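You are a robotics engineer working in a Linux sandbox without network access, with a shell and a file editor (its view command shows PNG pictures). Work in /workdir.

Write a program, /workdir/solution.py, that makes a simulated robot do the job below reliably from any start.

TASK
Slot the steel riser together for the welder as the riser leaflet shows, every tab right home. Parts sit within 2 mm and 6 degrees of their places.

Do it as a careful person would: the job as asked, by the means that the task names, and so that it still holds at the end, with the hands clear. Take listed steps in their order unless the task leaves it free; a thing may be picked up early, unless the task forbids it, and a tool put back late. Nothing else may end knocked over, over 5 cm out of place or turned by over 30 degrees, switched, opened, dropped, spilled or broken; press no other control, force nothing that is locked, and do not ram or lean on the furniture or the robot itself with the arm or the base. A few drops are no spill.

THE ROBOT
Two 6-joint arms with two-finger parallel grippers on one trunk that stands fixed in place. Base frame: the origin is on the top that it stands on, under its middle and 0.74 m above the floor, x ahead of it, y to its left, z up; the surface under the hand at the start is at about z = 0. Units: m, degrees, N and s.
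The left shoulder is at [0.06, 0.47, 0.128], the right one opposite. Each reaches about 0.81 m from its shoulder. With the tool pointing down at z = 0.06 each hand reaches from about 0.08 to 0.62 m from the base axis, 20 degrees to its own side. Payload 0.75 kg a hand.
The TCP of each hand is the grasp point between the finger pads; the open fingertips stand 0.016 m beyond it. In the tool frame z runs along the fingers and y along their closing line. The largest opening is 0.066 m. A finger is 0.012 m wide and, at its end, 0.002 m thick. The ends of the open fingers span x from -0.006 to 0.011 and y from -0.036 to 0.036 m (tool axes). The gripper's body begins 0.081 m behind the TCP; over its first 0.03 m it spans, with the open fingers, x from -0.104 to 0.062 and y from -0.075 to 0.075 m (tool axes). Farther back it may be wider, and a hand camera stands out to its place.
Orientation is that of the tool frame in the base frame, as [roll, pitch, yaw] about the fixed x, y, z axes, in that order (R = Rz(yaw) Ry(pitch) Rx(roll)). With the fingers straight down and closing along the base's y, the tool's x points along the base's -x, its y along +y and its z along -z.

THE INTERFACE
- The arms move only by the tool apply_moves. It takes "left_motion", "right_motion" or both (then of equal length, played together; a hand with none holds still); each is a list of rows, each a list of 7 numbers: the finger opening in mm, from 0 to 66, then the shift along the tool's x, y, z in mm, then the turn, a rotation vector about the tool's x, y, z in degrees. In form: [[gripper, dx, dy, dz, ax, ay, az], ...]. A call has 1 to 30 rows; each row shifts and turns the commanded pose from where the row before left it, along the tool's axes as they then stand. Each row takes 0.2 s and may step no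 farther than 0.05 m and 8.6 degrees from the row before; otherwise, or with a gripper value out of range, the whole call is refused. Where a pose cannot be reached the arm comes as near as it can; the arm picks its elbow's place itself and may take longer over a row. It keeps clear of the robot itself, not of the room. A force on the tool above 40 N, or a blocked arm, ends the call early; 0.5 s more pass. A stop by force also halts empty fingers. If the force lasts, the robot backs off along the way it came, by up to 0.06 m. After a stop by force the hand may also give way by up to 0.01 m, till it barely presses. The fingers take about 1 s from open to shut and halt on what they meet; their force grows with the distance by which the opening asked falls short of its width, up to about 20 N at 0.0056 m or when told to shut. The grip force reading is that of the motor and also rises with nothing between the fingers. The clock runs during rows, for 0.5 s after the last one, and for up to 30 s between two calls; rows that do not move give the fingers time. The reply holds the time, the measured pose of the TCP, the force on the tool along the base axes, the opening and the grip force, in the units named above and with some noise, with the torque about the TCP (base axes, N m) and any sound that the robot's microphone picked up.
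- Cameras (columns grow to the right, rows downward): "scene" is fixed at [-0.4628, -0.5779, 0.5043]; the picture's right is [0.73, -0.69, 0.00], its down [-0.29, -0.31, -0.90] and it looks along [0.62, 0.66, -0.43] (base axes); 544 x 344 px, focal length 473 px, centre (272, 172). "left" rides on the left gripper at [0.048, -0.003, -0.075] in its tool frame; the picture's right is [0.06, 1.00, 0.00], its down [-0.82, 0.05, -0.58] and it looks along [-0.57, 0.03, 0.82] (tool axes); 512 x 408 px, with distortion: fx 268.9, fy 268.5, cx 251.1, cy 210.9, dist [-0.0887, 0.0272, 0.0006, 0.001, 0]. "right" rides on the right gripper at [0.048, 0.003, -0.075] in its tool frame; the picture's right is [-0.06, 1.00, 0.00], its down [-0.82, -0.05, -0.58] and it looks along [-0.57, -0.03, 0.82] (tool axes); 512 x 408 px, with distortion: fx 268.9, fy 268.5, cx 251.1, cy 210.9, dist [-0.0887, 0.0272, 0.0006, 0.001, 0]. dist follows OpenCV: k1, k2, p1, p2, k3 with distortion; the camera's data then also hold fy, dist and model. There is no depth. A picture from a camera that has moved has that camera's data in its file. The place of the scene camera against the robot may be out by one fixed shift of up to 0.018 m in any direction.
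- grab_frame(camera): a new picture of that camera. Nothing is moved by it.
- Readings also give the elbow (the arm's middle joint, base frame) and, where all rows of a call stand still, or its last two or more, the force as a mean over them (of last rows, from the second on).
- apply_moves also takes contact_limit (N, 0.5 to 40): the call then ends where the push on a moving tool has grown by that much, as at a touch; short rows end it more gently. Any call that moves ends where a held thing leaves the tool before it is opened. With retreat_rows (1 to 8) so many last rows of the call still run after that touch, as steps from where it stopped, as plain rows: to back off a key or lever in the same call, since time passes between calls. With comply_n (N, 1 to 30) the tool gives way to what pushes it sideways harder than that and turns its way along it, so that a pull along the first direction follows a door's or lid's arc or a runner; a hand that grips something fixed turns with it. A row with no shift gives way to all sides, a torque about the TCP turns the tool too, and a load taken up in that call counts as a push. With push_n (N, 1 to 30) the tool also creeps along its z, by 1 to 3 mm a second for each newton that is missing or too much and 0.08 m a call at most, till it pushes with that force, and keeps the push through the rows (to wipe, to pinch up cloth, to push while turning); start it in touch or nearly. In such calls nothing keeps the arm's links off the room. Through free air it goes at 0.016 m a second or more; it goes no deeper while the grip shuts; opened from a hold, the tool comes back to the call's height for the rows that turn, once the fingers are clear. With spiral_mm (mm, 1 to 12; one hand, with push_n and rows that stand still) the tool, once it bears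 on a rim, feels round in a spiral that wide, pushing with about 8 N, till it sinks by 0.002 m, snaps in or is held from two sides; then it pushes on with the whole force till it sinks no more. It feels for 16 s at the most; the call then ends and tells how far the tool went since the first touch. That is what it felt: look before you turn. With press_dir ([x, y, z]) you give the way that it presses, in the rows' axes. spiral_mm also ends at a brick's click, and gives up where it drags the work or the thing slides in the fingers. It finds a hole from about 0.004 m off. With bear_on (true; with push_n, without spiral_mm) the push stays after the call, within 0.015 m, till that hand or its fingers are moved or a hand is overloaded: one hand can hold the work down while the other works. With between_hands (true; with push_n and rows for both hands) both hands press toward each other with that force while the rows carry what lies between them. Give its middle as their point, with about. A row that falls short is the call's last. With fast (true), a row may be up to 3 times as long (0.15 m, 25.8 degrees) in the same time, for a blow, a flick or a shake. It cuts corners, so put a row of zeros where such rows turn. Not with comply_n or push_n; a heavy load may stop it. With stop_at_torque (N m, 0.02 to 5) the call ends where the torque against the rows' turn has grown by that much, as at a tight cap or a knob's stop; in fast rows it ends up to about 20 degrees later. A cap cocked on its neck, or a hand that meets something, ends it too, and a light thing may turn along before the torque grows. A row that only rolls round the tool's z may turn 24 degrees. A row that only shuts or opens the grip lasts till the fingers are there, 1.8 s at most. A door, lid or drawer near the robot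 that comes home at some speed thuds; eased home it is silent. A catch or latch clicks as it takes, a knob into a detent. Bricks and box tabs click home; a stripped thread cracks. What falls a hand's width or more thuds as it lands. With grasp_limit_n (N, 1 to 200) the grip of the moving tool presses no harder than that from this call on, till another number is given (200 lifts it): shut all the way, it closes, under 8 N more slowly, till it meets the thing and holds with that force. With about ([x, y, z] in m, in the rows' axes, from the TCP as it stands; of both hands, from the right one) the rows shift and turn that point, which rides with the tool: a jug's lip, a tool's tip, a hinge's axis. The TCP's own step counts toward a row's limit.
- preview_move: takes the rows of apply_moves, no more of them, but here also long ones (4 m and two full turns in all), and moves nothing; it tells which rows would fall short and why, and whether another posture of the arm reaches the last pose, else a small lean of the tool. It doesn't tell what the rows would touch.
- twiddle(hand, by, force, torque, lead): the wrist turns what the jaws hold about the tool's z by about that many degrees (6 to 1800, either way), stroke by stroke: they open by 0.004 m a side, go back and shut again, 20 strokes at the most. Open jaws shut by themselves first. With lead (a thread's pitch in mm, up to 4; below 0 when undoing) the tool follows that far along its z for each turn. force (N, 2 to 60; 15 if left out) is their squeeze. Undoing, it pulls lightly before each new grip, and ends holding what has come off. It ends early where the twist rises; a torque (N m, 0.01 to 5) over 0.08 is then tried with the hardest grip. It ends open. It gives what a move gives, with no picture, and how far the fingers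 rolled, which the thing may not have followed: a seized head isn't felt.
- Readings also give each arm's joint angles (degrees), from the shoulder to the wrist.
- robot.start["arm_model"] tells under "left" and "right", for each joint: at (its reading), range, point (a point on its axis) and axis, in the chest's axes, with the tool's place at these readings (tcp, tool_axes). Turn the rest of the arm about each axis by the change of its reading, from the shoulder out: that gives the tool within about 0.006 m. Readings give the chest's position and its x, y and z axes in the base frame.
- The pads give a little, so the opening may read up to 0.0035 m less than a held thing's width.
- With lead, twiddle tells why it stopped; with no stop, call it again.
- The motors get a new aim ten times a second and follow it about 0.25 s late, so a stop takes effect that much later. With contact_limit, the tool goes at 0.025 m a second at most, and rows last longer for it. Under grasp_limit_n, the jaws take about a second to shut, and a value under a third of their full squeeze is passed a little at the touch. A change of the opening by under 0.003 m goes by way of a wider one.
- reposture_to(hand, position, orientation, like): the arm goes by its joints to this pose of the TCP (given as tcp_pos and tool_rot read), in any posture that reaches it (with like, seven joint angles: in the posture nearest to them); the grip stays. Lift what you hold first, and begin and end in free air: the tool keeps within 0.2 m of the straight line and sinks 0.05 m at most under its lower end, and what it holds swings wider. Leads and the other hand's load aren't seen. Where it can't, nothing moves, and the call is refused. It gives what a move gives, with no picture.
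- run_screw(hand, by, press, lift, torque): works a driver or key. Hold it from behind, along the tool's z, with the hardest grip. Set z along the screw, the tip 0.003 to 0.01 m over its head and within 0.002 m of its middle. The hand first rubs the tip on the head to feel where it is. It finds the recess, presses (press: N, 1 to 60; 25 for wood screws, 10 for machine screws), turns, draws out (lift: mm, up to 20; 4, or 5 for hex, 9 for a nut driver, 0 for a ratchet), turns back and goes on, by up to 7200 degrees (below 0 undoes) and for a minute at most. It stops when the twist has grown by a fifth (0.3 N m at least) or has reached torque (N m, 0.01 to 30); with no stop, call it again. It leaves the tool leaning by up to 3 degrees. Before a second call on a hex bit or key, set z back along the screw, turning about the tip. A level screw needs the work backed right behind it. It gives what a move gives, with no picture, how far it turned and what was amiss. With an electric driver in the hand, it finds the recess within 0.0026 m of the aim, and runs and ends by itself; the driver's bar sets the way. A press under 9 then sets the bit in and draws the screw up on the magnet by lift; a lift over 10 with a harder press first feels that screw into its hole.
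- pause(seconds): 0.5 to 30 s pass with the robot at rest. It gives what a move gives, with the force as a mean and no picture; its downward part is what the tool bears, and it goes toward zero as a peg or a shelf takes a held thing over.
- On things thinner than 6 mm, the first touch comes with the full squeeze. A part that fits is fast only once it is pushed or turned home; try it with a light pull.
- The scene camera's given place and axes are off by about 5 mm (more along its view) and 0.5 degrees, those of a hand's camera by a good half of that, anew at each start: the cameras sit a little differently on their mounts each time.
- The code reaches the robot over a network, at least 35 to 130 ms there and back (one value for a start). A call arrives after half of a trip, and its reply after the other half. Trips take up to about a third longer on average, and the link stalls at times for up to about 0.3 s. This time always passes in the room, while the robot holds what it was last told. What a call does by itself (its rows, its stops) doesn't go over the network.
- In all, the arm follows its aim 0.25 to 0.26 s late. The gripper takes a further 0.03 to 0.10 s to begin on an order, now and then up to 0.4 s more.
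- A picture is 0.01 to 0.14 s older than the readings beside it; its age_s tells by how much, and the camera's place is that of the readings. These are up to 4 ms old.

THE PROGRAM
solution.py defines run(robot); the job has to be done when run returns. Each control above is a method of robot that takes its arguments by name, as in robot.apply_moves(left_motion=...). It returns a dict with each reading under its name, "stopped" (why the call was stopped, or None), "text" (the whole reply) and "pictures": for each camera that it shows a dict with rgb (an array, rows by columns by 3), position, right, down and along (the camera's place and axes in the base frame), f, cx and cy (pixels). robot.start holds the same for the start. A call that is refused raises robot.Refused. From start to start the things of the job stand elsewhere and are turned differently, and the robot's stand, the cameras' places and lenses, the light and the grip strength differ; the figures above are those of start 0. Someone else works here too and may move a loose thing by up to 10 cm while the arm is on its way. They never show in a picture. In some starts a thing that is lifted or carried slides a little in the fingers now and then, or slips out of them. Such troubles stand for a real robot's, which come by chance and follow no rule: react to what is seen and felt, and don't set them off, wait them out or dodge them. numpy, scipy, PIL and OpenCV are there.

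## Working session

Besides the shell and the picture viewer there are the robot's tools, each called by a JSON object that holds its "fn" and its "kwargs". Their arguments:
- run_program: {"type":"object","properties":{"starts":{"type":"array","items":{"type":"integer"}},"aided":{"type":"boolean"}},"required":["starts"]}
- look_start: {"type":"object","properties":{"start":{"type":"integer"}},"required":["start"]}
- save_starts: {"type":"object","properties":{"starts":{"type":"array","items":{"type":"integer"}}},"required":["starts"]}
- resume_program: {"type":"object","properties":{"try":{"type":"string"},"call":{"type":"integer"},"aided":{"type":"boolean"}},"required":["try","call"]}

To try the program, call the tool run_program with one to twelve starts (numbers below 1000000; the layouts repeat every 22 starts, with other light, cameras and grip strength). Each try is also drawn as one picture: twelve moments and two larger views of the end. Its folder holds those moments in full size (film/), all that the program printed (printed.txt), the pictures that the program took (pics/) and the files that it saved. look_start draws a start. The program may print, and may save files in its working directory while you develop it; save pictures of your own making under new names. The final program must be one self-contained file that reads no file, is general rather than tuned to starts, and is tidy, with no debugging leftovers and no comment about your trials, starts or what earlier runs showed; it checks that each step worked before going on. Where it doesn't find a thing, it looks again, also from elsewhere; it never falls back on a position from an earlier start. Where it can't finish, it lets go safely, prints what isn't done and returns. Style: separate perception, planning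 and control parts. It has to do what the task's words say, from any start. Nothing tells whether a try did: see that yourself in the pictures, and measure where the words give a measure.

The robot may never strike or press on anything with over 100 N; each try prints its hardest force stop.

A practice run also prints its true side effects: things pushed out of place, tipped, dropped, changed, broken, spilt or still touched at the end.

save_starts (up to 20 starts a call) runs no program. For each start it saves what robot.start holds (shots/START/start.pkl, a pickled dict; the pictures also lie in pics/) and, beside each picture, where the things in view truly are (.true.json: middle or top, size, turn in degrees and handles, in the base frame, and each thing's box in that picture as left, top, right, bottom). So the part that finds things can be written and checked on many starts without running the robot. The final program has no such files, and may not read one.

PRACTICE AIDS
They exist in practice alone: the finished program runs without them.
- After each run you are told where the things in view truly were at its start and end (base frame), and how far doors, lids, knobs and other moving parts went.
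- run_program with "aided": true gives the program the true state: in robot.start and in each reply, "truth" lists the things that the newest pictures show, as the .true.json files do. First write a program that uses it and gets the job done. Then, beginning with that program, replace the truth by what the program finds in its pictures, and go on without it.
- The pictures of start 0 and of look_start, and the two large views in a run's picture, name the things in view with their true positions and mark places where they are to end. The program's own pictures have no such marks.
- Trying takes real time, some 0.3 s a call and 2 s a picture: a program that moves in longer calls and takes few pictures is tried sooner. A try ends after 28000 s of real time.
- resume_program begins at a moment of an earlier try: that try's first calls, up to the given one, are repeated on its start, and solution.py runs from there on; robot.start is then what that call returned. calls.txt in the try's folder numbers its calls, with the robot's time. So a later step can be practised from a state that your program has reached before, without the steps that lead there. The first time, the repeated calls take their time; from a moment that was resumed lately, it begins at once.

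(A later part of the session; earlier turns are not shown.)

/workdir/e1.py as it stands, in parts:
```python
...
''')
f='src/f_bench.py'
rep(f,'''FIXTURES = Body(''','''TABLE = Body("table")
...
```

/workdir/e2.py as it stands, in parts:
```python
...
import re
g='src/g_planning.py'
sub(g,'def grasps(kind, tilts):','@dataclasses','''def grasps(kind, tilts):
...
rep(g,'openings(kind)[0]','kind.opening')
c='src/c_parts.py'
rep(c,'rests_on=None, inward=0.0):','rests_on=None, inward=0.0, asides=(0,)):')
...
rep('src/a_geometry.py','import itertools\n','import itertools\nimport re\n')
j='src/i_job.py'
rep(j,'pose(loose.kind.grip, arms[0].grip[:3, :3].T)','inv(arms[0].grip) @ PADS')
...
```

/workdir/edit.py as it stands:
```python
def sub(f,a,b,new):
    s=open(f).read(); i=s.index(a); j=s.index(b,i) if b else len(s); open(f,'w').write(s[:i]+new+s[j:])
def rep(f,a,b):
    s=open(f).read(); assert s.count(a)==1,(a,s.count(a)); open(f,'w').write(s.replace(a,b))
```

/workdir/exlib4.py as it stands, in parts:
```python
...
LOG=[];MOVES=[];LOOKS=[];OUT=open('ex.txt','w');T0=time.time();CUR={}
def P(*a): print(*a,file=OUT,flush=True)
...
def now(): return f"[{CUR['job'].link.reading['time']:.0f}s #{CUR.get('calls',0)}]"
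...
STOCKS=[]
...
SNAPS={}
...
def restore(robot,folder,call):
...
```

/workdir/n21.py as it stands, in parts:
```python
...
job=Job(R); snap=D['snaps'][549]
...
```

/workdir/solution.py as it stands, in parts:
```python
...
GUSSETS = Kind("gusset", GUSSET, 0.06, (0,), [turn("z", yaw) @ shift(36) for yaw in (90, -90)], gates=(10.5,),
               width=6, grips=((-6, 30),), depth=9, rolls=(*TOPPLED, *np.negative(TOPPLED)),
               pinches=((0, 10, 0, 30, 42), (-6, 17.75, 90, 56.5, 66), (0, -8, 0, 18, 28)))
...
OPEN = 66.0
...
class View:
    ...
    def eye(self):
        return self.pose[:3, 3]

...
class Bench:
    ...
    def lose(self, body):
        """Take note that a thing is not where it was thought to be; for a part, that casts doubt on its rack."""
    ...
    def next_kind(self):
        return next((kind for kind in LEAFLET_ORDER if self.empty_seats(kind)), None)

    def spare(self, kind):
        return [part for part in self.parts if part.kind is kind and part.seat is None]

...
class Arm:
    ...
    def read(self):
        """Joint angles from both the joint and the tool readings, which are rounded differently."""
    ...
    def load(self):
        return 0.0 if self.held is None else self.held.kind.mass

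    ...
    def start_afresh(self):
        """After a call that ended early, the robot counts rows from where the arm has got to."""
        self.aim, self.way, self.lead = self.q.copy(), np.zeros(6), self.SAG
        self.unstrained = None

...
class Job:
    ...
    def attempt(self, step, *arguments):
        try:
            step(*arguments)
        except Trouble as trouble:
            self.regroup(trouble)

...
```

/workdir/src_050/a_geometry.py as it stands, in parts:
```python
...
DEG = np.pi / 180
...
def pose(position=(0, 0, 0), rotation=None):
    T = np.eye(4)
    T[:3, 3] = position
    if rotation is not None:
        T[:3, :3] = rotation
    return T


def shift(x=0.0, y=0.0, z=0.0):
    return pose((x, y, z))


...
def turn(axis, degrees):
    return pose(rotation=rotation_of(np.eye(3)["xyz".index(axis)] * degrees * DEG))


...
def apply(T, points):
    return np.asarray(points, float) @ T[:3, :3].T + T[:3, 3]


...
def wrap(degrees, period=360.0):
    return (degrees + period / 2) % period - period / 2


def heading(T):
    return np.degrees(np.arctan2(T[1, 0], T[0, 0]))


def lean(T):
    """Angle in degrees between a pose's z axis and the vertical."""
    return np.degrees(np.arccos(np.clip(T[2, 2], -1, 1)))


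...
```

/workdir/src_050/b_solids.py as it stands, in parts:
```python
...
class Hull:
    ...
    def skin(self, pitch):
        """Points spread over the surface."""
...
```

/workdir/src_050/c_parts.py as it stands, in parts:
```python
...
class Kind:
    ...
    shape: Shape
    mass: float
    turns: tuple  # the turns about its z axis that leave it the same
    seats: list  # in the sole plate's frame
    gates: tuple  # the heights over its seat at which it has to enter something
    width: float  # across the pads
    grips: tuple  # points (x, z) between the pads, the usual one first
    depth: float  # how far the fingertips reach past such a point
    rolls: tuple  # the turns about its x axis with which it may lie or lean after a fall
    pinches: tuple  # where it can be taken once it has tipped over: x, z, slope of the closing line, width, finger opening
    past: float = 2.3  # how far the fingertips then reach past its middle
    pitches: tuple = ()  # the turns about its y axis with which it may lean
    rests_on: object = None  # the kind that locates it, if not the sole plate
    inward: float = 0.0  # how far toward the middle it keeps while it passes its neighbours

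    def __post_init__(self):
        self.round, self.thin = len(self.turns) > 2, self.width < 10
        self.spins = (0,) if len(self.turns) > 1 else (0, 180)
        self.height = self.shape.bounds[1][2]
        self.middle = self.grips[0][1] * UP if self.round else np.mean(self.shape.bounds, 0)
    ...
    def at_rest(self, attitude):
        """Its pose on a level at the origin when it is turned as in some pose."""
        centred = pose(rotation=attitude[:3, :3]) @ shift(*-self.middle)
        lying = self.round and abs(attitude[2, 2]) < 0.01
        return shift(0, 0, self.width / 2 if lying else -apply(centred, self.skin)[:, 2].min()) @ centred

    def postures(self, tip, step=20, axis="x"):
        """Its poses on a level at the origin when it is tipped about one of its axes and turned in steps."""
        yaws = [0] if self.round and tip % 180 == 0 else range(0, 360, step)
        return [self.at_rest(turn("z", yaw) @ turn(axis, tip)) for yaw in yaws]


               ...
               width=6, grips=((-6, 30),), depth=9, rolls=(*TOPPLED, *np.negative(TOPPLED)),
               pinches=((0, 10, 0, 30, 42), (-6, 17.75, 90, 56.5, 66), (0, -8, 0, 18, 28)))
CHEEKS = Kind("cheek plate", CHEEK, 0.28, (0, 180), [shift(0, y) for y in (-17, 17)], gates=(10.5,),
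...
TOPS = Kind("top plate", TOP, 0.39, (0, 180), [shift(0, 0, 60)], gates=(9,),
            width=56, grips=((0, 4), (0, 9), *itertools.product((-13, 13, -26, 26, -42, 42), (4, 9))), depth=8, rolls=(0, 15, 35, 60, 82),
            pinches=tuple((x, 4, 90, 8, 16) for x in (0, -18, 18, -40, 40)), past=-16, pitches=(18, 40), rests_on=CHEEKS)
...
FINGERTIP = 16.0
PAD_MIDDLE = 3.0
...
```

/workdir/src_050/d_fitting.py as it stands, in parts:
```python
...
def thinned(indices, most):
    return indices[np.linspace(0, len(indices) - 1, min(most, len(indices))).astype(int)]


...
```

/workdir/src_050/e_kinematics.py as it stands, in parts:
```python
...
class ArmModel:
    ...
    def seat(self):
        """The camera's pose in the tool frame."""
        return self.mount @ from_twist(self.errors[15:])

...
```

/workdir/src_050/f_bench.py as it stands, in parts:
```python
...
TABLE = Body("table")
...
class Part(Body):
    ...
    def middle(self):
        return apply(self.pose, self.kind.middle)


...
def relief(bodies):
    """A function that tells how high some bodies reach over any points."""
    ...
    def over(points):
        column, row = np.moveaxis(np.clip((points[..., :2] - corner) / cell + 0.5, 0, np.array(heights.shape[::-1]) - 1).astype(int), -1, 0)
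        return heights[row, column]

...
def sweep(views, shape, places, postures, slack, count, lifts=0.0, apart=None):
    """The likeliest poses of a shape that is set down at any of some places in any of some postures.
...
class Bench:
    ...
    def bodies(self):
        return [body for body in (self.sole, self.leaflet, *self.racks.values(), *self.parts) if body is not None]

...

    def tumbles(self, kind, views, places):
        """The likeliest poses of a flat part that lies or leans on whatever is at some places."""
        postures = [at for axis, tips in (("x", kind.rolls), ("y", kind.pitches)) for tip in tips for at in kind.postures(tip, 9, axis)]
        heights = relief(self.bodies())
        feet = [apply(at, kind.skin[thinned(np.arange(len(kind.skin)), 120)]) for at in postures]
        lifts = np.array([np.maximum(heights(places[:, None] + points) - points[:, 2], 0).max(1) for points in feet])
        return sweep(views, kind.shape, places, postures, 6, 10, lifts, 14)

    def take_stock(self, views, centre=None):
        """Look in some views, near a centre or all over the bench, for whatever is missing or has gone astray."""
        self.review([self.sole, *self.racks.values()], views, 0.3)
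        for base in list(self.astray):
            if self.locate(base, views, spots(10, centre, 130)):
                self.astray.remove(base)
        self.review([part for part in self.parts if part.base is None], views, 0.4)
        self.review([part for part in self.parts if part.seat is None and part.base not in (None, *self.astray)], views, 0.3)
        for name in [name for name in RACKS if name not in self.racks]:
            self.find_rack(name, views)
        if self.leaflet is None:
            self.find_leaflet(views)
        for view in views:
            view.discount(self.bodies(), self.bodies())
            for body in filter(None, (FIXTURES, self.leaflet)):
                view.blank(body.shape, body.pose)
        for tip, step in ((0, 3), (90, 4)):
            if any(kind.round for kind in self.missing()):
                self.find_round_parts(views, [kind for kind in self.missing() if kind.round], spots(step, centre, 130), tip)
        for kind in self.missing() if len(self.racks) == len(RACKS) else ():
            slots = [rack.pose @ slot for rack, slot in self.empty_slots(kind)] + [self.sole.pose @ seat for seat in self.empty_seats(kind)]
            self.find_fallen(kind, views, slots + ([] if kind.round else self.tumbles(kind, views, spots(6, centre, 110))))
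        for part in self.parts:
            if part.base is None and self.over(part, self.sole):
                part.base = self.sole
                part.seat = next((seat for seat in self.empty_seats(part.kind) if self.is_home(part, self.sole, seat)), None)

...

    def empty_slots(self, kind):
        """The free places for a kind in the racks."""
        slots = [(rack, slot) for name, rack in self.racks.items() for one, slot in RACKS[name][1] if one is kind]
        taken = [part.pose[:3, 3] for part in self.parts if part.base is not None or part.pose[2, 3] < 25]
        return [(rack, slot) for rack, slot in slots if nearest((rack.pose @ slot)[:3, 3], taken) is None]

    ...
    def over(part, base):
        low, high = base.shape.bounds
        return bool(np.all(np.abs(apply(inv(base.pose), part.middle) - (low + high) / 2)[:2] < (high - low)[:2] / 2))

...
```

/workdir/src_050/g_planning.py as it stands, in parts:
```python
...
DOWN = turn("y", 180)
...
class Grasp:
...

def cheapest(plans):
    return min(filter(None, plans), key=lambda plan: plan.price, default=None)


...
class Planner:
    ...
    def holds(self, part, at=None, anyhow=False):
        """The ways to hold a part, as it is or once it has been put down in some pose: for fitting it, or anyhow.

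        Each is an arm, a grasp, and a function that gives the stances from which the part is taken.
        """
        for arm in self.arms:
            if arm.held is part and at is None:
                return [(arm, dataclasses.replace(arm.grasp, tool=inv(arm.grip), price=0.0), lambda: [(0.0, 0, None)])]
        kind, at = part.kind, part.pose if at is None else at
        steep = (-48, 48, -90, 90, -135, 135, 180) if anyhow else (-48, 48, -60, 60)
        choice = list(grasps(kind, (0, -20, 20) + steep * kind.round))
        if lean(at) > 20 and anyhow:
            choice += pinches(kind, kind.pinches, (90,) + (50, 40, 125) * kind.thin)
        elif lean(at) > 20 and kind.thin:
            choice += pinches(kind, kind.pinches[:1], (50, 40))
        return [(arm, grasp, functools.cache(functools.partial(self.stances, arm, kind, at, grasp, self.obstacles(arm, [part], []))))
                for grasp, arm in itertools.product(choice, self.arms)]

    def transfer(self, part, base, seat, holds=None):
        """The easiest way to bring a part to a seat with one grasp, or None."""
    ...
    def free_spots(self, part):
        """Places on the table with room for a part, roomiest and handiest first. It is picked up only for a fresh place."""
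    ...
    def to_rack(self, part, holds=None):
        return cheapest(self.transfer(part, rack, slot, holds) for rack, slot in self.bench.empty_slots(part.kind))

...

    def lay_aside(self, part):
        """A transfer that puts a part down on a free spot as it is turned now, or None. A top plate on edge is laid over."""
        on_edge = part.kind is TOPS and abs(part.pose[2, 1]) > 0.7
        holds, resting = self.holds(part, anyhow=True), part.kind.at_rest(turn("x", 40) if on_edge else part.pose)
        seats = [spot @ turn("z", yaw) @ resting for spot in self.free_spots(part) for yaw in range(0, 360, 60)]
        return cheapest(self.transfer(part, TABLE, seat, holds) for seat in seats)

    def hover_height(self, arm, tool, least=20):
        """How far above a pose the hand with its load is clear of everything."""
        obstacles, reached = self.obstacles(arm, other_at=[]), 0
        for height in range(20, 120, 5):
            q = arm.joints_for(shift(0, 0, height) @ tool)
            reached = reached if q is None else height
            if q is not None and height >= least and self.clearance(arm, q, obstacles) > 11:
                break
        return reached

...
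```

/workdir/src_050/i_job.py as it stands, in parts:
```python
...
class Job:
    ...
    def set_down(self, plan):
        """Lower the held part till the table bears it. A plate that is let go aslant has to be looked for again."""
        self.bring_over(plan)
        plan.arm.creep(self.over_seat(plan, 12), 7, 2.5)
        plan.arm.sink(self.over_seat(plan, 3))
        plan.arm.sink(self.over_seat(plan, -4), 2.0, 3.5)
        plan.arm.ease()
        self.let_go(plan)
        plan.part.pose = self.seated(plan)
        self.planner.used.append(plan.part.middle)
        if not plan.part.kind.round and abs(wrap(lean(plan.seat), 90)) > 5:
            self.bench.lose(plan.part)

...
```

```bash
cd /workdir && grep -n "PICK\|HOME" runs/051_start202/ex.txt | head -12; cat q9.py; cat p3.py; cat edit.py; grep -n "DROP\|TRUTH\|STOCK\|TROUBLE\|PICK" runs/049_start170/ex.txt | cut -c1-260 | tail -40
```

```text
2:PICK [93s #48] short bush left [ 20.9 216.6  11.2] seat sole plate [74.  0.  0.] lean 0 width 26 price 8
19:HOME [146s #98] short bush [0.3 0.1 0.2]
20:PICK [149s #100] short bush right [  -3.6 -296.    11.8] seat sole plate [-74.   0.   0.] lean 1 width 26 price 13
37:HOME [208s #154] short bush [0.3 0.5 0.5]
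38:PICK [208s #154] gusset right [ 101.8 -160.6   16.3] seat sole plate [  0. -36.   0.] lean 0 width 6 price 5
55:HOME [266s #207] gusset [0.3 0.7 0.3]
56:PICK [266s #207] gusset right [ 101.4 -115.3   16.5] seat sole plate [ 0. 36.  0.] lean 1 width 6 price 7
73:HOME [319s #256] gusset [0.4 0.6 0.5]
74:PICK [322s #259] cheek plate left [152.2 291.7  17.4] seat sole plate [  0. -17.   0.] lean 0 width 6 price 11
91:HOME [386s #317] cheek plate [0.7 0.4 0.4]
92:PICK [386s #318] cheek plate left [142.7 336.9  17.4] seat sole plate [ 0. 17.  0.] lean 1 width 6 price 14
109:HOME [454s #375] cheek plate [0.5 0.4 0.4]
from p7 import *
def explain(job,part,anyhow=False,show=12):
    pl=job.planner; kind=part.kind; rows=[]
    for arm,g,picks in pl.holds(part,anyhow=anyhow):
        obs=pl.obstacles(arm,[part],[])
        for yaw in kind.turns:
            tool=part.pose@turn('z',yaw)@g.tool
            if not(tool[2,2]<-0.45 and abs(tool[2,1])<(0.13 if kind.round else 0.8)): continue
            q=arm.joints_for(tool)
            if q is None: continue
            away=[arm.joints_for(far,q) for far in (tool@shift(0,0,-65),shift(0,0,45)@tool)]
            if any(a is None for a in away): rows.append((-50,arm.side,yaw,'away')); continue
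            room=[min((round(pl.clearance(arm,one,[o],g.opening,10),1),o.name) for o in obs) for one in (q,*away)]
            rows.append((min(room[0][0],room[1][0]-3.5,room[2][0]-3.5),arm.side,yaw,g.width,round(lean(tool@DOWN)),g.price,room,arm.cramp(q,g.opening)))
    for r in sorted(rows,key=lambda r:-r[0])[:show]: print('  ',*r)
if __name__=='__main__':
    R=Replay('runs/044_start147'); job=job2(R,R.D['looks'][-1]['after']); job.bench.parts[-1]
    for p in job.bench.parts:
        if p.kind is BUSHES and p.base is not None: p.seat=min(BUSHES.seats,key=lambda s:gap(job.bench.sole.pose@s,p.pose)[0])
    part=job.bench.spare(BUSHES)[0]; print(part.pose[:3,3],job.bench.racks['bush rack'].pose[:3,3],job.bench.sole.pose[:3,3]); explain(job,part); print(tell(job.planner.next_step(BUSHES)))
from tools2 import *
# usage: run stock  x y z  -> crops round a point from all the views of a stock
def stock_of(R,i,after=False):
    rec=R.D['stocks'][i]; b=bench_of(rec['after' if after else 'state']); views=[]
    for k,p0 in zip(rec['views'],rec['poses']):
        v=R.view(k,True); l=R.pics[k]
        for side in R.arms: v.blank((fingers if side==l['side'] else whole_hand)(round(max(l['widths'][side],0))),l['tools'][side])
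        v.pose=p0.copy(); views.append(v)
    return b,views,rec['centre']
def crop(v,point,half=60,zoom=3,bodies=(),scenery=()):
    c=v.project(np.array([point],float))[0]
    M=np.array([[zoom,0,-(c[0]-half)*zoom],[0,zoom,-(c[1]-half)*zoom]])
    im=cv2.warpAffine((255*(v.rgb[...,::-1]/255.)**0.7).astype(np.uint8),M,(2*half*zoom,)*2,flags=cv2.INTER_CUBIC)
    for body in bodies:
        for p in Sighting(v,body,scenery).px: cv2.circle(im,tuple(np.round(M@[*p,1]).astype(int).tolist()),1,(0,0,255),-1)
    return cv2.rotate(im,cv2.ROTATE_180)
if __name__=='__main__':
    ims=[]
    for spec in sys.argv[1:]:
        run,i,*p=spec.split(','); R=Replay('runs/'+run); b,views,c=stock_of(R,int(i),True); old=len(R.D['stocks'][int(i)]['state'])
        p=np.array(p,float); views=[v for v in views if v.frames(p[None])[0]][:4]
        ims+=[crop(v,p,55,3,b.bodies()[old:],b.bodies()) for v in views]+[np.zeros((330,330,3),np.uint8)]*(4-len(views))
    mont(ims,'v/a.png',4,1)
def sub(f,a,b,new):
    s=open(f).read(); i=s.index(a); j=s.index(b,i) if b else len(s); open(f,'w').write(s[:i]+new+s[j:])
def rep(f,a,b):
    s=open(f).read(); assert s.count(a)==1,(a,s.count(a)); open(f,'w').write(s.replace(a,b))
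119:TRUTH [('tabbed gusset', [205.0, -54.0, 10.0], 119, -179.0)]
120:STOCK 14 [1106s #518] 10 views None found [] missing ['gusset'] cpu 184
121:TRUTH [('tabbed gusset', [205.0, -54.0, 10.0], 119, -179.0)]
122:STOCK 15 [1159s #540] 10 views None found [('gusset', [190.0, -61.0, 16.0], 105, False)] missing [] cpu 212
123:PICK [1159s #540] gusset right [189.5 -60.8  16.4] seat table [ 280.  -197.2    3. ] lean 15 width 56.5 price 66
125:TROUBLE [1191s #542] the gusset is not where it was
127:TRUTH [('tabbed gusset', [205.0, -54.0, 10.0], 119, -179.0)]
128:STOCK 16 [1228s #564] 7 views [205.6 -54.7  11.9] found [] missing ['gusset'] cpu 44
129:TRUTH [('tabbed gusset', [205.0, -54.0, 10.0], 119, -179.0)]
130:STOCK 17 [1280s #578] 6 views [205.6 -54.7  11.9] found [] missing ['gusset'] cpu 38
131:TRUTH [('tabbed gusset', [205.0, -54.0, 10.0], 119, -179.0)]
132:STOCK 18 [1342s #600] 10 views None found [] missing ['gusset'] cpu 178
133:TRUTH [('tabbed gusset', [205.0, -54.0, 10.0], 119, -179.0)]
134:STOCK 19 [1394s #622] 10 views None found [('gusset', [186.0, -54.0, 14.0], 98, False)] missing [] cpu 210
135:PICK [1394s #622] gusset right [186.3 -53.6  14.5] seat table [ 273.9 -198.3    3. ] lean 9 width 30 price 63
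137:TROUBLE [1426s #624] the gusset is not where it was
139:TRUTH [('tabbed gusset', [205.0, -54.0, 10.0], 119, -179.0)]
140:STOCK 20 [1464s #646] 7 views [203.  -59.2  11.9] found [] missing ['gusset'] cpu 45
141:TRUTH [('tabbed gusset', [205.0, -54.0, 10.0], 119, -179.0)]
142:STOCK 21 [1515s #660] 6 views [203.  -59.2  11.9] found [] missing ['gusset'] cpu 41
143:TRUTH [('tabbed gusset', [205.0, -54.0, 10.0], 119, -179.0)]
144:STOCK 22 [1578s #682] 10 views None found [] missing ['gusset'] cpu 185
145:TRUTH [('tabbed gusset', [205.0, -54.0, 10.0], 119, -179.0)]
146:STOCK 23 [1630s #704] 10 views None found [('gusset', [188.0, -57.0, 17.0], 103, False)] missing [] cpu 221
147:PICK [1630s #704] gusset right [187.9 -56.8  16.7] seat table [ 264.6 -206.1    3. ] lean 14 width 30 price 63
149:TROUBLE [1664s #706] the gusset is not where it was
151:TRUTH [('tabbed gusset', [205.0, -54.0, 10.0], 119, -179.0)]
152:STOCK 24 [1702s #728] 7 views [204.7 -60.7  12.7] found [] missing ['gusset'] cpu 44
153:TRUTH [('tabbed gusset', [205.0, -54.0, 10.0], 119, -179.0)]
154:STOCK 25 [1754s #742] 6 views [204.7 -60.7  12.7] found [] missing ['gusset'] cpu 29
155:TRUTH [('tabbed gusset', [205.0, -54.0, 10.0], 119, -179.0)]
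156:STOCK 26 [1816s #764] 10 views None found [('gusset', [375.0, -436.0, 12.0], 76, False)] missing [] cpu 192
157:PICK [1816s #764] gusset right [ 374.7 -436.2   11.9] seat sole plate [  0. -36.   0.] lean 29 width 30 price 31
159:TROUBLE [1848s #766] the gusset is not where it was
161:TRUTH [('tabbed gusset', [205.0, -54.0, 10.0], 119, -179.0)]
162:STOCK 27 [1869s #780] 4 views [ 360.6 -426.3   16.1] found [] missing ['gusset'] cpu 31
163:TRUTH [('tabbed gusset', [205.0, -54.0, 10.0], 119, -179.0)]
164:STOCK 28 [1912s #789] 4 views [ 360.6 -426.3   16.1] found [] missing ['gusset'] cpu 30
165:TRUTH [('tabbed gusset', [205.0, -54.0, 10.0], 119, -179.0)]
166:STOCK 29 [1974s #811] 10 views None found [('gusset', [188.0, -57.0, 13.0], 99, False)] missing [] cpu 186
```

```bash
cd /workdir && sed -n 1,140p src/a_geometry.py && cat p7.py | head -40
```

```text
import contextlib
import copy
import dataclasses
import functools
import itertools
import re

import cv2
import numpy as np
from scipy.optimize import linear_sum_assignment
from scipy.spatial import ConvexHull, KDTree
from scipy.spatial.transform import Rotation

# ======================================================================================
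# Geometry. Lengths are in mm, poses are 4 x 4 matrices, twists are (mm, radians).
# ======================================================================================

DEG = np.pi / 180
UP = np.array([0.0, 0.0, 1.0])


def pose(position=(0, 0, 0), rotation=None):
    T = np.eye(4)
    T[:3, 3] = position
    if rotation is not None:
        T[:3, :3] = rotation
    return T


def shift(x=0.0, y=0.0, z=0.0):
    return pose((x, y, z))


def rotation_of(vector):
    return cv2.Rodrigues(np.asarray(vector, float))[0]


def vector_of(rotation):
    return Rotation.from_matrix(rotation[:3, :3]).as_rotvec()


def turn(axis, degrees):
    return pose(rotation=rotation_of(np.eye(3)["xyz".index(axis)] * degrees * DEG))


def inv(T):
    return pose(-T[:3, :3].T @ T[:3, 3], T[:3, :3].T)


def apply(T, points):
    return np.asarray(points, float) @ T[:3, :3].T + T[:3, 3]


def from_twist(twist):
    return pose(twist[:3], rotation_of(twist[3:]))


def to_twist(T):
    return np.concatenate([T[:3, 3], vector_of(T)])


def adjoint(T):
    R, (x, y, z) = T[:3, :3], T[:3, 3]
    A = np.zeros((6, 6))
    A[:3, :3] = A[3:, 3:] = R
    A[:3, 3:] = np.array([[0, -z, y], [z, 0, -x], [-y, x, 0]]) @ R
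    return A


def adjoint_points(points):
    """For each of some points of a body, how it moves with the body's twist."""
    return np.array([adjoint(pose(-point))[:3] for point in points])


def spread(mm, degrees):
    """Standard deviations of a twist; each argument is one number or three."""
    return np.concatenate([np.broadcast_to(mm, 3), np.broadcast_to(degrees, 3) * DEG]).astype(float)


def about(frame, sigma):
    """The covariance of a body's twist, given standard deviations in a frame that is fixed to it."""
    return adjoint(frame) @ np.diag(sigma**2) @ adjoint(frame).T


def unit(v):
    return v / np.maximum(np.linalg.norm(v, axis=-1, keepdims=True), 1e-12)


def wrap(degrees, period=360.0):
    return (degrees + period / 2) % period - period / 2


def heading(T):
    return np.degrees(np.arctan2(T[1, 0], T[0, 0]))


def lean(T):
    """Angle in degrees between a pose's z axis and the vertical."""
    return np.degrees(np.arccos(np.clip(T[2, 2], -1, 1)))


def gap(A, B):
    """Distance (mm) and angle (degrees) between two poses."""
    twist = to_twist(inv(A) @ B)
    return np.linalg.norm(twist[:3]), np.linalg.norm(twist[3:]) / DEG


def blend(A, B, share):
    return pose(A[:3, 3] + share * (B[:3, 3] - A[:3, 3]), A[:3, :3] @ rotation_of(share * vector_of(inv(A) @ B)))


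from p6 import *
def cl(self,q,op,back=0):
    T=self.chain.forward(q); foot=self.chain.points[0]*(1,1,0)+(0,5*self.sign,40)
    m=min(np.linalg.norm(apply(T,np.array(c[:3])*(1,s,1))-foot)-c[3] for s in (1,-1) for c in ((2,op/2,-5,133),(-5,8+op/2,-70,151),(-92,15,-153,135),(0,20,-152,144)))
    return (np.inf,45,22,9,3,0)[int(np.clip(m//3+1,0,5))]
Arm.cramp=cl
def job2(R,state):
    job=job_of(R,state=state)
    for a in job.arms: del a.cramp
    return job
if __name__=='__main__':
  for run,i in (('031_start18',1),('031_start13',4)):
    R=Replay('runs/'+run); job=job2(R,R.D['stocks'][i]['after']); t=time.time(); part=job.bench.spare(job.bench.next_kind())[0]
    print(run,tell(job.planner.next_step(job.bench.next_kind())),round(time.time()-t), part.pose, job.bench.racks['bush rack'].pose)
    for arm,g,picks in job.planner.holds(part,anyhow=True):
        tool=part.pose@g.tool
        if arm.side=='right' and tool[2,2]<-0.45:
            q=arm.joints_for(tool); obs=job.planner.obstacles(arm,[part],[])
            print('  ',g.width,round(lean(tool@DOWN)),[(round(p),y,arm.cramp(q,g.opening)) for p,y,q in picks()], q is not None and [(o.name,round(job.planner.clearance(arm,q,[o],g.opening,10),1)) for o in obs if job.planner.clearance(arm,q,[o],g.opening,10)<4])
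```

```bash
cd /workdir && cat > e51.py <<'E'
from edit import *
rep('src/a_geometry.py','''def gap(A, B):''','''def slump(T):
    """Angle in degrees by which a pose is turned from upright within its own x-z plane."""
    return np.degrees(np.arctan2(-T[2, 0], T[2, 2]))


def gap(A, B):''')
rep('src/c_parts.py','''pitches: tuple = ()  # the turns about its y axis with which it may lean''','''pitches: tuple = ()  # the same about its y axis''')
rep('src/c_parts.py','''    rolls: tuple  # the turns about its x axis with which it may lie or lean after a fall
''','''    rolls: tuple  # the turns about its x axis with which it may lie or lean after a fall
''')
rep('src/c_parts.py','''    pitches: tuple = ()  # the same about its y axis''','''    pitches: tuple = ()  # the turns about its y axis with which it may lean or stand on edge''')
rep('src/c_parts.py','''(0, -8, 0, 18, 28)))''','''(0, -8, 0, 18, 28)), pitches=(-90, -68, 100, 120))''')
rep('src/c_parts.py','''    def postures(self, tip, step=20, axis="x"):''','''    def slumped(self, at):
        """Does a thin plate in some pose stand on the wrong edge?"""
        return self.thin and bool(self.pitches) and abs(at[2, 1]) < 0.45 < abs(at[2, 0])

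    def postures(self, tip, step=20, axis="x"):''')
sub('src/f_bench.py','    def tumbles(self, kind, views, places):','    def take_stock(','''    def lifts(self, skin, postures, places):
        """How high a skin has to be raised, in each of some postures and places, to rest on what is there."""
        heights, feet = relief(self.bodies()), skin[thinned(np.arange(len(skin)), 120)]
        return np.array([np.maximum(heights(places[:, None] + points) - points[:, 2], 0).max(1) for points in (apply(at, feet) for at in postures)])

    def tumbles(self, kind, views, places):
        """The likeliest poses of a flat part that lies or leans on whatever is at some places, or has slumped in a slot."""
        postures = [at for axis, tips in (("x", kind.rolls), ("y", kind.pitches)) for tip in tips for at in kind.postures(tip, 9, axis)]
        found = sweep(views, kind.shape, places, postures, 6, 10, self.lifts(kind.skin, postures, places), 14)
        for frame in [rack.pose @ slot for rack, slot in self.empty_slots(kind) if kind.thin]:
            places = apply(frame, np.outer(range(-42, 43, 3), (1, 0, 0))) * (1, 1, 0)
            postures = [kind.at_rest(turn("z", heading(frame)) @ turn("y", tip)) for tip in range(-130, 131, 10)]
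            found += sweep(views, kind.shape, places, postures, 4, 2, self.lifts(kind.skin * (1, 0, 1), postures, places), 14)
        return found

''')
rep('src/f_bench.py','''    def empty_slots(self, kind):
        """The free places for a kind in the racks."""''','''    def empty_slots(self, kind, but=None):
        """The places for a kind in the racks that are free of all parts but one."""''')
rep('src/f_bench.py','''for part in self.parts if part.base is not None or part.pose[2, 3] < 25]''','''for part in self.parts if part is not but and (part.base is not None or part.pose[2, 3] < 25)]''')
rep('src/g_planning.py','''def cheapest(plans):''','''def nips(kind, at):
    """Grasps from above on the faces of a plate that stands on the wrong edge. The fingertips stop near its middle."""
    for slant, spin, past in itertools.product(range(-45, 46, 15), kind.spins, (3, -3)):
        tilt = wrap(slant - slump(at))
        tool = pose(kind.middle) @ turn("y", tilt) @ turn("z", spin) @ DOWN @ shift(-PAD_MIDDLE, 0, past - FINGERTIP)
        yield Grasp(tool, kind.width, kind.width + 10, 9 + (slant**2 + min(abs(tilt), 60) ** 2) / 400 - past)


def cheapest(plans):''')
rep('src/g_planning.py','''        if lean(at) > 20 and anyhow:
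''','''        if kind.slumped(at):
            choice = list(nips(kind, at))
        elif lean(at) > 20 and anyhow:
''')
rep('src/g_planning.py','''        return cheapest(self.transfer(part, rack, slot, holds) for rack, slot in self.bench.empty_slots(part.kind))''','''        slots = self.bench.empty_slots(part.kind, part if part.kind.slumped(part.pose) else None)
        return cheapest(self.transfer(part, rack, slot, holds) for rack, slot in slots)''')
sub('src/g_planning.py','    def lay_aside(self, part):','    def hover_height(','''    def lay_aside(self, part):
        """A transfer that puts a part down on a free spot as it is turned now, or None. A plate on edge is laid over."""
        kind, attitudes, holds = part.kind, [part.pose], self.holds(part, anyhow=True)
        if kind is TOPS and abs(part.pose[2, 1]) > 0.7:
            attitudes = [turn("x", 40)]
        elif kind.slumped(part.pose):
            attitudes = [turn("x", roll) @ turn("y", slump(part.pose)) for roll in (35, -35)]
        seats = [spot @ turn("z", yaw) @ kind.at_rest(at) for spot, yaw, at in itertools.product(self.free_spots(part), range(0, 360, 60), attitudes)]
        return cheapest(self.transfer(part, TABLE, seat, holds) for seat in seats)

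''')
rep('src/i_job.py','''        if not plan.part.kind.round and abs(wrap(lean(plan.seat), 90)) > 5:''','''        if not plan.part.kind.round and np.abs(plan.seat[2, :3]).max() < np.cos(5 * DEG):''')
E
python3 e51.py && grep -n -A8 "^def best_apart" src/*.py && cat tools2.py | head -30 && time python3 r15.py 049_start170,16
```

```text
src/d_fitting.py:293:def best_apart(poses, values, points, count, apart):
src/d_fitting.py-294-    """The best poses that place some points at least so many mm apart from one another."""
src/d_fitting.py-295-    order = np.argsort(-values)[:3000]
src/d_fitting.py-296-    placed = points @ poses[order, :3, :3].transpose(0, 2, 1) + poses[order, None, :3, 3]
src/d_fitting.py-297-    chosen, free = [], np.ones(len(order), bool)
src/d_fitting.py-298-    while free.any() and len(chosen) < count:
src/d_fitting.py-299-        k = free.argmax()
src/d_fitting.py-300-        chosen.append(poses[order[k]])
src/d_fitting.py-301-        free &= np.linalg.norm(placed - placed[k], axis=2).mean(1) > apart
from tools import *
loadsrc(globals())
def start_of(k): return pickle.load(open(f'/workdir/shots/{k}/start.pkl','rb'))
def truth_of(k):
    import json
    out={}
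    for f in glob.glob(f'/workdir/shots/{k}/pics/*.true.json'):
        for t in json.load(open(f))['things']: out[(t['name'],tuple(t['centre']))]=t
    return list(out.values())
class FakeRobot:
    def __init__(s,k): s.start=start_of(k)
def draw_hulls(im,v,body,col=(0,0,255)):
    for h in body.shape.hulls:
        px=v.project(apply(body.pose,h.corners)); cv2.polylines(im,[cv2.convexHull(np.round(px).astype(np.int32))],True,col)
class Replay:
    """Rebuilds views from a log."""
    def __init__(s,run):
        D=pickle.load(open(run+'/log.pkl','rb')); s.pics=D['pics']; s.moves=D['moves']; s.start=D['start']; s.D=D
        if os.path.exists(run+'/rgb.bin'):
            mm=np.memmap(run+'/rgb.bin',np.uint8,'r').reshape(-1,408,512,3)
            for l in s.pics: l['pic']['rgb']=mm[l['pic']['rgb']]
        s.link=Link(s); s.arms={a.side:a for a in s.link.arms}
    def view(s,i,logged=False):
        l=s.pics[i]; v=View(l['pic']); v.index=i
        for side,a in s.arms.items(): a.q=l['q'][side]
        tools=l['tools'] if logged else {k:a.tool for k,a in s.arms.items()}
        v.pose=l['pose'].copy() if logged else tools[l['side']]@s.arms[l['side']].model.seat
        for side in s.arms: v.screen_off((fingers if side==l['side'] else whole_hand)(round(max(l['widths'][side],0))),tools[side])
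        return v
KINDS={k.name:k for k in LEAFLET_ORDER}
049_start170 gusset [203. -56.   9.] 119 | right gusset -> table [ 268. -301.   17.] lean 114 width 6 tool lean 0 price 29 (16, array([-3.,  0., 16.])) 15 s
real	1m23.331s
user	1m21.995s
sys	0m0.291s
```

```bash
cd /workdir && python3 - <<'E'
import pickle
for r in ('049_start170','051_start202'):
    D=pickle.load(open(f'runs/{r}/log.pkl','rb')); print(r,sorted(D['snaps'])[:40])
E
grep -n "DROP\|STOCK\|TROUBLE\|PICK\|HOME" runs/049_start170/ex.txt | cut -c1-200 | head -22
cat > t5.py <<'E'


def run(robot):
    CUR['job']=job=restore(robot,'051_start202',207)
    job.link.reading=robot.start
    for a in job.arms: a.read(); a.start_afresh(); a.drift=np.eye(4)
    job.arms[1].opening=OPEN
    job.bench.lose(job.bench.spare(GUSSETS)[0])
    try:
        for _ in range(8):
            if job.bench.next_kind() is GUSSETS: job.attempt(job.advance)
    except Impasse as e: P('IMPASSE',e)
    except Exception: P(traceback.format_exc()); print('CRASH',traceback.format_exc()[-300:])
    finally:
        P('END',now(),f'real {time.time()-T0:.0f}')
        pickle.dump(dict(pics=LOG,moves=MOVES,looks=LOOKS,stocks=STOCKS,snaps=SNAPS,start=CUR.get('start') or dict(robot.start),errors=CUR.get('errors')),open('log.pkl','wb'))
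E
cat src/*.py exlib4.py t5.py > solution.py
```

```text
049_start170 [44, 51, 56, 65, 81, 117, 133, 170, 189, 192, 197, 251, 271, 306, 316, 325, 327, 336, 376, 378, 383, 458, 460, 465, 540, 542, 547, 622, 624, 629, 704, 706, 711, 764, 766, 771]
051_start202 [48, 65, 100, 118, 154, 172, 207, 225, 259, 278, 318, 335, 376, 393, 454, 471, 532, 548, 583, 601, 634, 653, 690]
1:STOCK 0 [60s #44] 12 views None found [('eaflet', [310.0, 53.0, 1.0], 1, False), ('e rack', [131.0, 286.0, 0.0], 0, False), ('h rack', [128.0, -177.0, 0.0], 0, False), (' plate', [124.0, 355.0, 16.0
2:PICK [60s #44] short bush right [  -7.7 -137.1   11. ] seat sole plate [-74.   0.   0.] lean 0 width 26 price 9
6:TROUBLE [95s #51] the short bush is not where it was
9:STOCK 1 [114s #65] 4 views [  -8.  -137.1   12.4] found [('t bush', [-17.0, -80.0, 10.0], 1, False)] missing [] cpu 9
10:PICK [114s #65] short bush right [250.5 -50.7  10.4] seat sole plate [-74.   0.   0.] lean 0 width 26 price 9
27:HOME [185s #117] short bush [0.2 0.6 0.4]
28:PICK [185s #117] short bush right [-16.8 -79.7  10.3] seat sole plate [74.  0.  0.] lean 21 width 26 price 18
45:HOME [251s #170] short bush [0.7 0.4 0.4]
46:PICK [251s #170] gusset right [ 130.2 -161.1   16.4] seat sole plate [  0. -36.   0.] lean 0 width 6 price 5
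54:DROP [271s #190] gusset 7 15 [146.5 -59.4 134.7]
55:TROUBLE [273s #192] a part has left the fingers
58:STOCK 2 [314s #215] 8 views [158.8   3.2 149.9] found [] missing ['gusset'] cpu 80
60:STOCK 3 [369s #229] 6 views [158.8   3.2 149.9] found [] missing ['gusset'] cpu 66
62:STOCK 4 [432s #251] 10 views None found [('gusset', [372.0, -433.0, 14.0], 83, False)] missing [] cpu 229
63:PICK [432s #251] gusset right [ 129.7 -115.4   16.7] seat sole plate [ 0. 36.  0.] lean 1 width 6 price 7
80:HOME [519s #306] gusset [0.8 0.7 1. ]
81:PICK [519s #306] gusset right [ 371.7 -433.1   13.9] seat sole plate [  0. -36.   0.] lean 36 width 30 price 42
84:TROUBLE [537s #316] the right arm was stopped: stopped in row 1 (right hand): the force on the tool passed its limit at 50 N (the readings are from after the stop); the commanded pose is now the me
88:PICK [546s #325] gusset right [ 377.9 -433.3   13.7] seat bush rack [-62.   2.  16.] lean 36 width 30 price 41
90:TROUBLE [553s #327] the gusset is not where it was
94:STOCK 5 [581s #345] 4 views [ 362.6 -424.7   15.9] found [] missing ['gusset'] cpu 38
96:STOCK 6 [625s #354] 4 views [ 362.6 -424.7   15.9] found [] missing ['gusset'] cpu 34
```

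{"fn": "resume_program", "kwargs": {"try": "050_start202", "call": 246, "aided": true}}

```text
start 202: the program ran to its end; ended at 480 s after 118 calls; force stops 0; side effects: none; picture: runs/052_start202/film.png
truly, at the start (base frame, m): cheek plate middle [0.14, 0.34, 0.045], turned 12.0 degrees; cross web middle [0.159, 0.25, 0.04], turned 12.0 degrees; tabbed gusset middle [0.102, -0.111, 0.034], turned 1.0 degrees; short bush middle [0.018, 0.219, 0.011], turned -52.0 degrees; cheek plate middle [0.149, 0.295, 0.045], turned 12.0 degrees; cross web middle [0.168, 0.205, 0.04], turned 12.0 degrees; tabbed gusset middle [0.103, -0.157, 0.034], turned 1.0 degrees; short bush middle [-0.001, -0.294, 0.011], turned 71.0 degrees; slotted top plate middle [0.167, -0.157, 0.021], turned -89.0 degrees; tall boss middle [0.24, -0.186, 0.014], turned -67.0 degrees; brass pilot middle [0.236, 0.027, 0.02], turned 151.0 degrees; riser leaflet middle [0.386, 0.017, 0.133], turned -92.0 degrees; slotted sole plate middle [0.13, 0.05, 0.006], turned -90.0 degrees; plate rack middle [0.154, 0.272, 0.008], turned -78.0 degrees; bush rack middle [0.101, -0.174, 0.009], turned -89.0 degrees
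truly, at the end (base frame, m): cheek plate middle [0.14, 0.34, 0.045], turned 12.0 degrees; cross web middle [0.159, 0.25, 0.04], turned 12.0 degrees; tabbed gusset middle [0.094, 0.05, 0.03], turned -180.0 degrees; short bush middle [0.13, 0.124, 0.013], turned -30.0 degrees; cheek plate middle [0.149, 0.295, 0.045], turned 12.0 degrees; cross web middle [0.168, 0.205, 0.04], turned 12.0 degrees; tabbed gusset middle [0.166, 0.05, 0.03], turned 0.0 degrees; short bush middle [0.13, -0.024, 0.013], turned 50.0 degrees; slotted top plate middle [0.167, -0.157, 0.021], turned -89.0 degrees; tall boss middle [0.24, -0.186, 0.014], turned -67.0 degrees; brass pilot middle [0.236, 0.027, 0.02], turned 151.0 degrees; slotted sole plate middle [0.13, 0.05, 0.006], turned -90.0 degrees; plate rack middle [0.154, 0.272, 0.008], turned -78.0 degrees; bush rack middle [0.101, -0.175, 0.009], turned -89.0 degrees; riser leaflet middle [0.386, 0.017, 0.133], turned -92.0 degrees
```

```bash
cd /workdir && cut -c1-230 runs/052_start202/ex.txt; cat > t4.py <<'E'
RESUME=('049_start170',547)
def trial(job):
    for _ in range(9):
        if job.bench.next_kind() is GUSSETS: job.attempt(job.advance)
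E
cat src/*.py exlib4.py t4.py > solution.py
```

```text
RESUMED 051_start202 207 [array([136.1, 117. , 117.5]), array([ -71.8, -157.2,   42.1])]
STOCK 0 [330s #216] 4 views [ 101.5 -115.    34.2] found [('gusset', [93.0, -116.0, 21.0], 68, False)] missing [] cpu 37
PICK [330s #216] gusset right [  93.  -116.1   20.5] seat bush rack [-16.   2.  16.] lean 45 width 6 price 19
  look 0 [366s #218] 0.82 0.82 h2 cam 0.4 moved (-0.6 0.5 1.4 | -0.1 0.3 -0.3) cpu 0.2
    creep 0.1,0.2,2.2/0.7 -2.5,-0.6,1.6/0.3 -0.1,0.6,-0.6/0.2
  look 1 [369s #222] 0.79 0.79 h2 cam 0.2 moved (-0.2 0.3 0.5 | -0.0 0.2 0.1) cpu 0.1
    creep -0.7,-0.3,0.7/0.4 -0.1,-0.1,0.6/0.4 -1.0,0.1,0.6/0.4 -0.9,-0.4,0.8/0.4 -0.4,0.3,1.2/0.4 -0.9,0.1,0.4/0.4 -0.8,-0.4,0.3/0.4 -0.3,-0.6,-0.1/0.4
  take [377s #231] width 4.9 (-0.4 0.0 0.1 | 0.0 0.3 0.0)
    creep 0.6,0.3,0.4/0.3 0.8,-0.1,-1.3/0.4 0.5,-1.3,-0.7/0.5
PLACE [381s #235]
  look 2 [390s #239] 0.84 0.82 h3 cam 0.6 0.7 slip (-0.4 0.1 1.6 | 0.1 -0.7 -0.0) seat (0.2 0.8 32.9 | -0.3 -0.6 0.3) cpu 0.9
    creep -0.5,0.8,1.1/0.1
  look 3 [392s #242] 0.83 0.82 h2 cam 0.3 0.3 slip (-0.2 0.0 0.3 | -0.1 -0.2 -0.0) seat (-0.8 1.0 25.2 | 0.0 -0.3 0.1) cpu 0.8
    sink False 0.2,0.1,8.7f0 -0.2,-0.8,5.9f0 0.1,-0.2,3.5f0 0.4,0.4,0.9f-0
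  look 4 [396s #248] 0.82 0.82 h3 cam 0.2 0.2 slip (0.1 -0.0 -0.2 | 0.1 0.1 -0.0) seat (0.3 0.3 15.2 | 0.0 -0.2 0.1) cpu 1.0
    sink True 0.2,-0.3,14.4f1 -0.0,0.5,12.1f0 -0.4,-0.6,10.2f1 -0.2,-0.0,7.8f0 0.1,0.4,5.7f1 -0.1,0.3,3.8f0 -0.4,0.2,1.9f3 -0.5,0.4,1.8f9 -0.4,0.6,1.8f13 -0.5,0.8,1.7f16 -0.5,0.8,1.7f18 -0.4,0.9,1.7f17
  look 5 [408s #262] 0.81 0.82 h2 cam 0.3 0.2 slip (0.1 0.1 -0.2 | 0.4 0.1 0.2) seat (-0.2 0.7 0.6 | 0.3 0.1 -0.1) cpu 0.7
    creep -0.7,-0.6,-1.0/0.4 -0.6,-0.3,-0.9/0.5 -0.1,-0.2,-0.8/0.5
  look 6 [415s #270] 0.84 0.85 h2 cam 0.3 0.3 seat (-0.1 0.7 0.6 | 0.2 -0.1 -0.2) cpu 0.8
HOME [415s #270] gusset [0.7 0.6 0.3]
PICK [415s #270] gusset right [ 102.1 -161.5   16.5] seat sole plate [ 0. 36.  0.] lean 0 width 6 price 7
  look 7 [424s #273] 0.80 0.81 h2 cam 0.5 moved (-0.9 -0.0 0.0 | 0.3 0.0 0.1) cpu 0.3
    creep 1.7,0.0,1.8/0.4 0.5,-0.2,1.6/0.2 -0.5,0.2,2.2/0.2
  look 8 [427s #277] 0.77 0.81 h2 cam 0.3 moved (-0.1 -0.2 0.1 | -0.2 -0.0 -0.2) cpu 0.3
    creep 0.2,0.1,0.6/0.3 -0.1,-0.6,0.9/0.2 -0.1,-0.2,1.0/0.2 -0.4,0.0,1.3/0.3 -0.2,0.7,0.2/0.2 -0.1,-0.7,0.9/0.2 0.2,0.4,1.3/0.3 0.2,-0.4,-0.3/0.3
  take [436s #286] width 4.9 (-0.2 0.0 -0.3 | 0.0 0.1 0.0)
    creep 0.5,-0.8,-1.3/0.2 0.1,-0.1,-0.7/0.3 -0.2,-0.3,-0.7/0.3
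PLACE [439s #290]
  look 9 [455s #295] 0.85 0.80 h2 cam 0.8 0.8 slip (0.2 0.0 0.6 | -0.2 -0.2 0.1) seat (-0.6 -0.6 30.0 | 0.4 0.5 -0.6) cpu 0.8
    creep -0.6,1.4,2.8/0.5
  look 10 [457s #298] 0.86 0.79 h2 cam 0.3 0.4 slip (-0.0 0.0 -0.1 | -0.1 -0.0 0.0) seat (0.9 -1.4 27.3 | 0.1 -0.1 -0.6) cpu 0.8
    sink False -0.9,0.1,9.3f-0 1.0,-0.5,5.8f0 -0.8,-0.5,1.8f3 -0.8,-0.3,-0.8f4
  look 11 [462s #304] 0.84 0.79 h3 cam 0.2 0.3 slip (-0.0 0.0 -0.2 | 0.1 -0.1 -0.1) seat (0.7 0.4 13.5 | 0.1 0.2 0.3) cpu 1.1
    sink True -0.4,-0.6,12.7f-1 0.3,0.3,10.5f-1 0.1,0.3,8.5f-1 0.2,0.3,6.4f0 0.3,-0.0,3.6f-1 0.0,-0.1,2.4f-1 0.0,0.1,2.2f6 0.0,0.5,2.1f3 0.0,0.4,2.1f6 0.0,0.5,2.1f9 0.0,0.6,2.1f12
  look 12 [473s #317] 0.84 0.89 h1 cam 0.2 0.2 slip (0.0 -0.0 0.1 | 0.5 0.1 -0.0) seat (-0.2 -0.5 0.5 | 0.2 0.2 0.4) cpu 0.5
    creep -0.1,0.7,0.1/0.4 -0.2,-0.2,-2.1/0.4 -0.2,0.1,-1.1/0.5
  look 13 [479s #325] 0.85 0.88 h1 cam 0.3 0.3 seat (-0.1 0.1 0.6 | -0.0 0.5 0.0) cpu 0.5
HOME [479s #325] gusset [0.2 0.6 0.5]
END [479s #325] real 409
```

{"fn": "resume_program", "kwargs": {"try": "049_start170", "call": 547, "aided": true}}

```text
start 170: the program ran to its end; ended at 1495 s after 292 calls; force stops 1, the hardest at 50 N; side effects: none; picture: runs/053_start170/film.png
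truly, at the start (base frame, m): cheek plate middle [0.128, 0.356, 0.045], turned 5.0 degrees; cross web middle [0.137, 0.264, 0.04], turned 5.0 degrees; tabbed gusset middle [0.132, -0.113, 0.034], turned 0.0 degrees; short bush middle [0.252, -0.049, 0.011], turned -93.0 degrees; cheek plate middle [0.133, 0.31, 0.045], turned 5.0 degrees; cross web middle [0.141, 0.219, 0.04], turned 5.0 degrees; tabbed gusset middle [0.132, -0.159, 0.034], turned 0.0 degrees; short bush middle [-0.006, -0.134, 0.011], turned 11.0 degrees; slotted top plate middle [0.196, -0.159, 0.021], turned -90.0 degrees; tall boss middle [0.261, -0.36, 0.014], turned -169.0 degrees; brass pilot middle [0.116, -0.293, 0.02], turned 26.0 degrees; riser leaflet middle [0.405, 0.046, 0.133], turned -96.0 degrees; plate rack middle [0.135, 0.287, 0.008], turned -85.0 degrees; bush rack middle [0.13, -0.175, 0.009], turned -90.0 degrees; slotted sole plate middle [0.13, 0.05, 0.006], turned -90.0 degrees; blue heel post middle [0.328, -0.438, 0.027], turned -90.0 degrees
truly, at the end (base frame, m): cheek plate middle [0.128, 0.356, 0.045], turned 5.0 degrees; cross web middle [0.137, 0.264, 0.04], turned 5.0 degrees; tabbed gusset middle [0.094, 0.05, 0.03], turned -180.0 degrees; short bush middle [0.13, -0.024, 0.013], turned -83.0 degrees; cheek plate middle [0.133, 0.31, 0.045], turned 5.0 degrees; cross web middle [0.141, 0.219, 0.04], turned 5.0 degrees; tabbed gusset middle [-0.02, -0.198, 0.003], turned 40.0 degrees; short bush middle [0.13, 0.124, 0.013], turned 34.0 degrees; slotted top plate middle [0.196, -0.159, 0.021], turned -90.0 degrees; brass pilot middle [0.116, -0.293, 0.02], turned 26.0 degrees; bush rack middle [0.13, -0.175, 0.009], turned -90.0 degrees; plate rack middle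 [0.135, 0.287, 0.008], turned -85.0 degrees; slotted sole plate middle [0.13, 0.05, 0.006], turned -90.0 degrees; riser leaflet middle [0.405, 0.046, 0.133], turned -96.0 degrees
```

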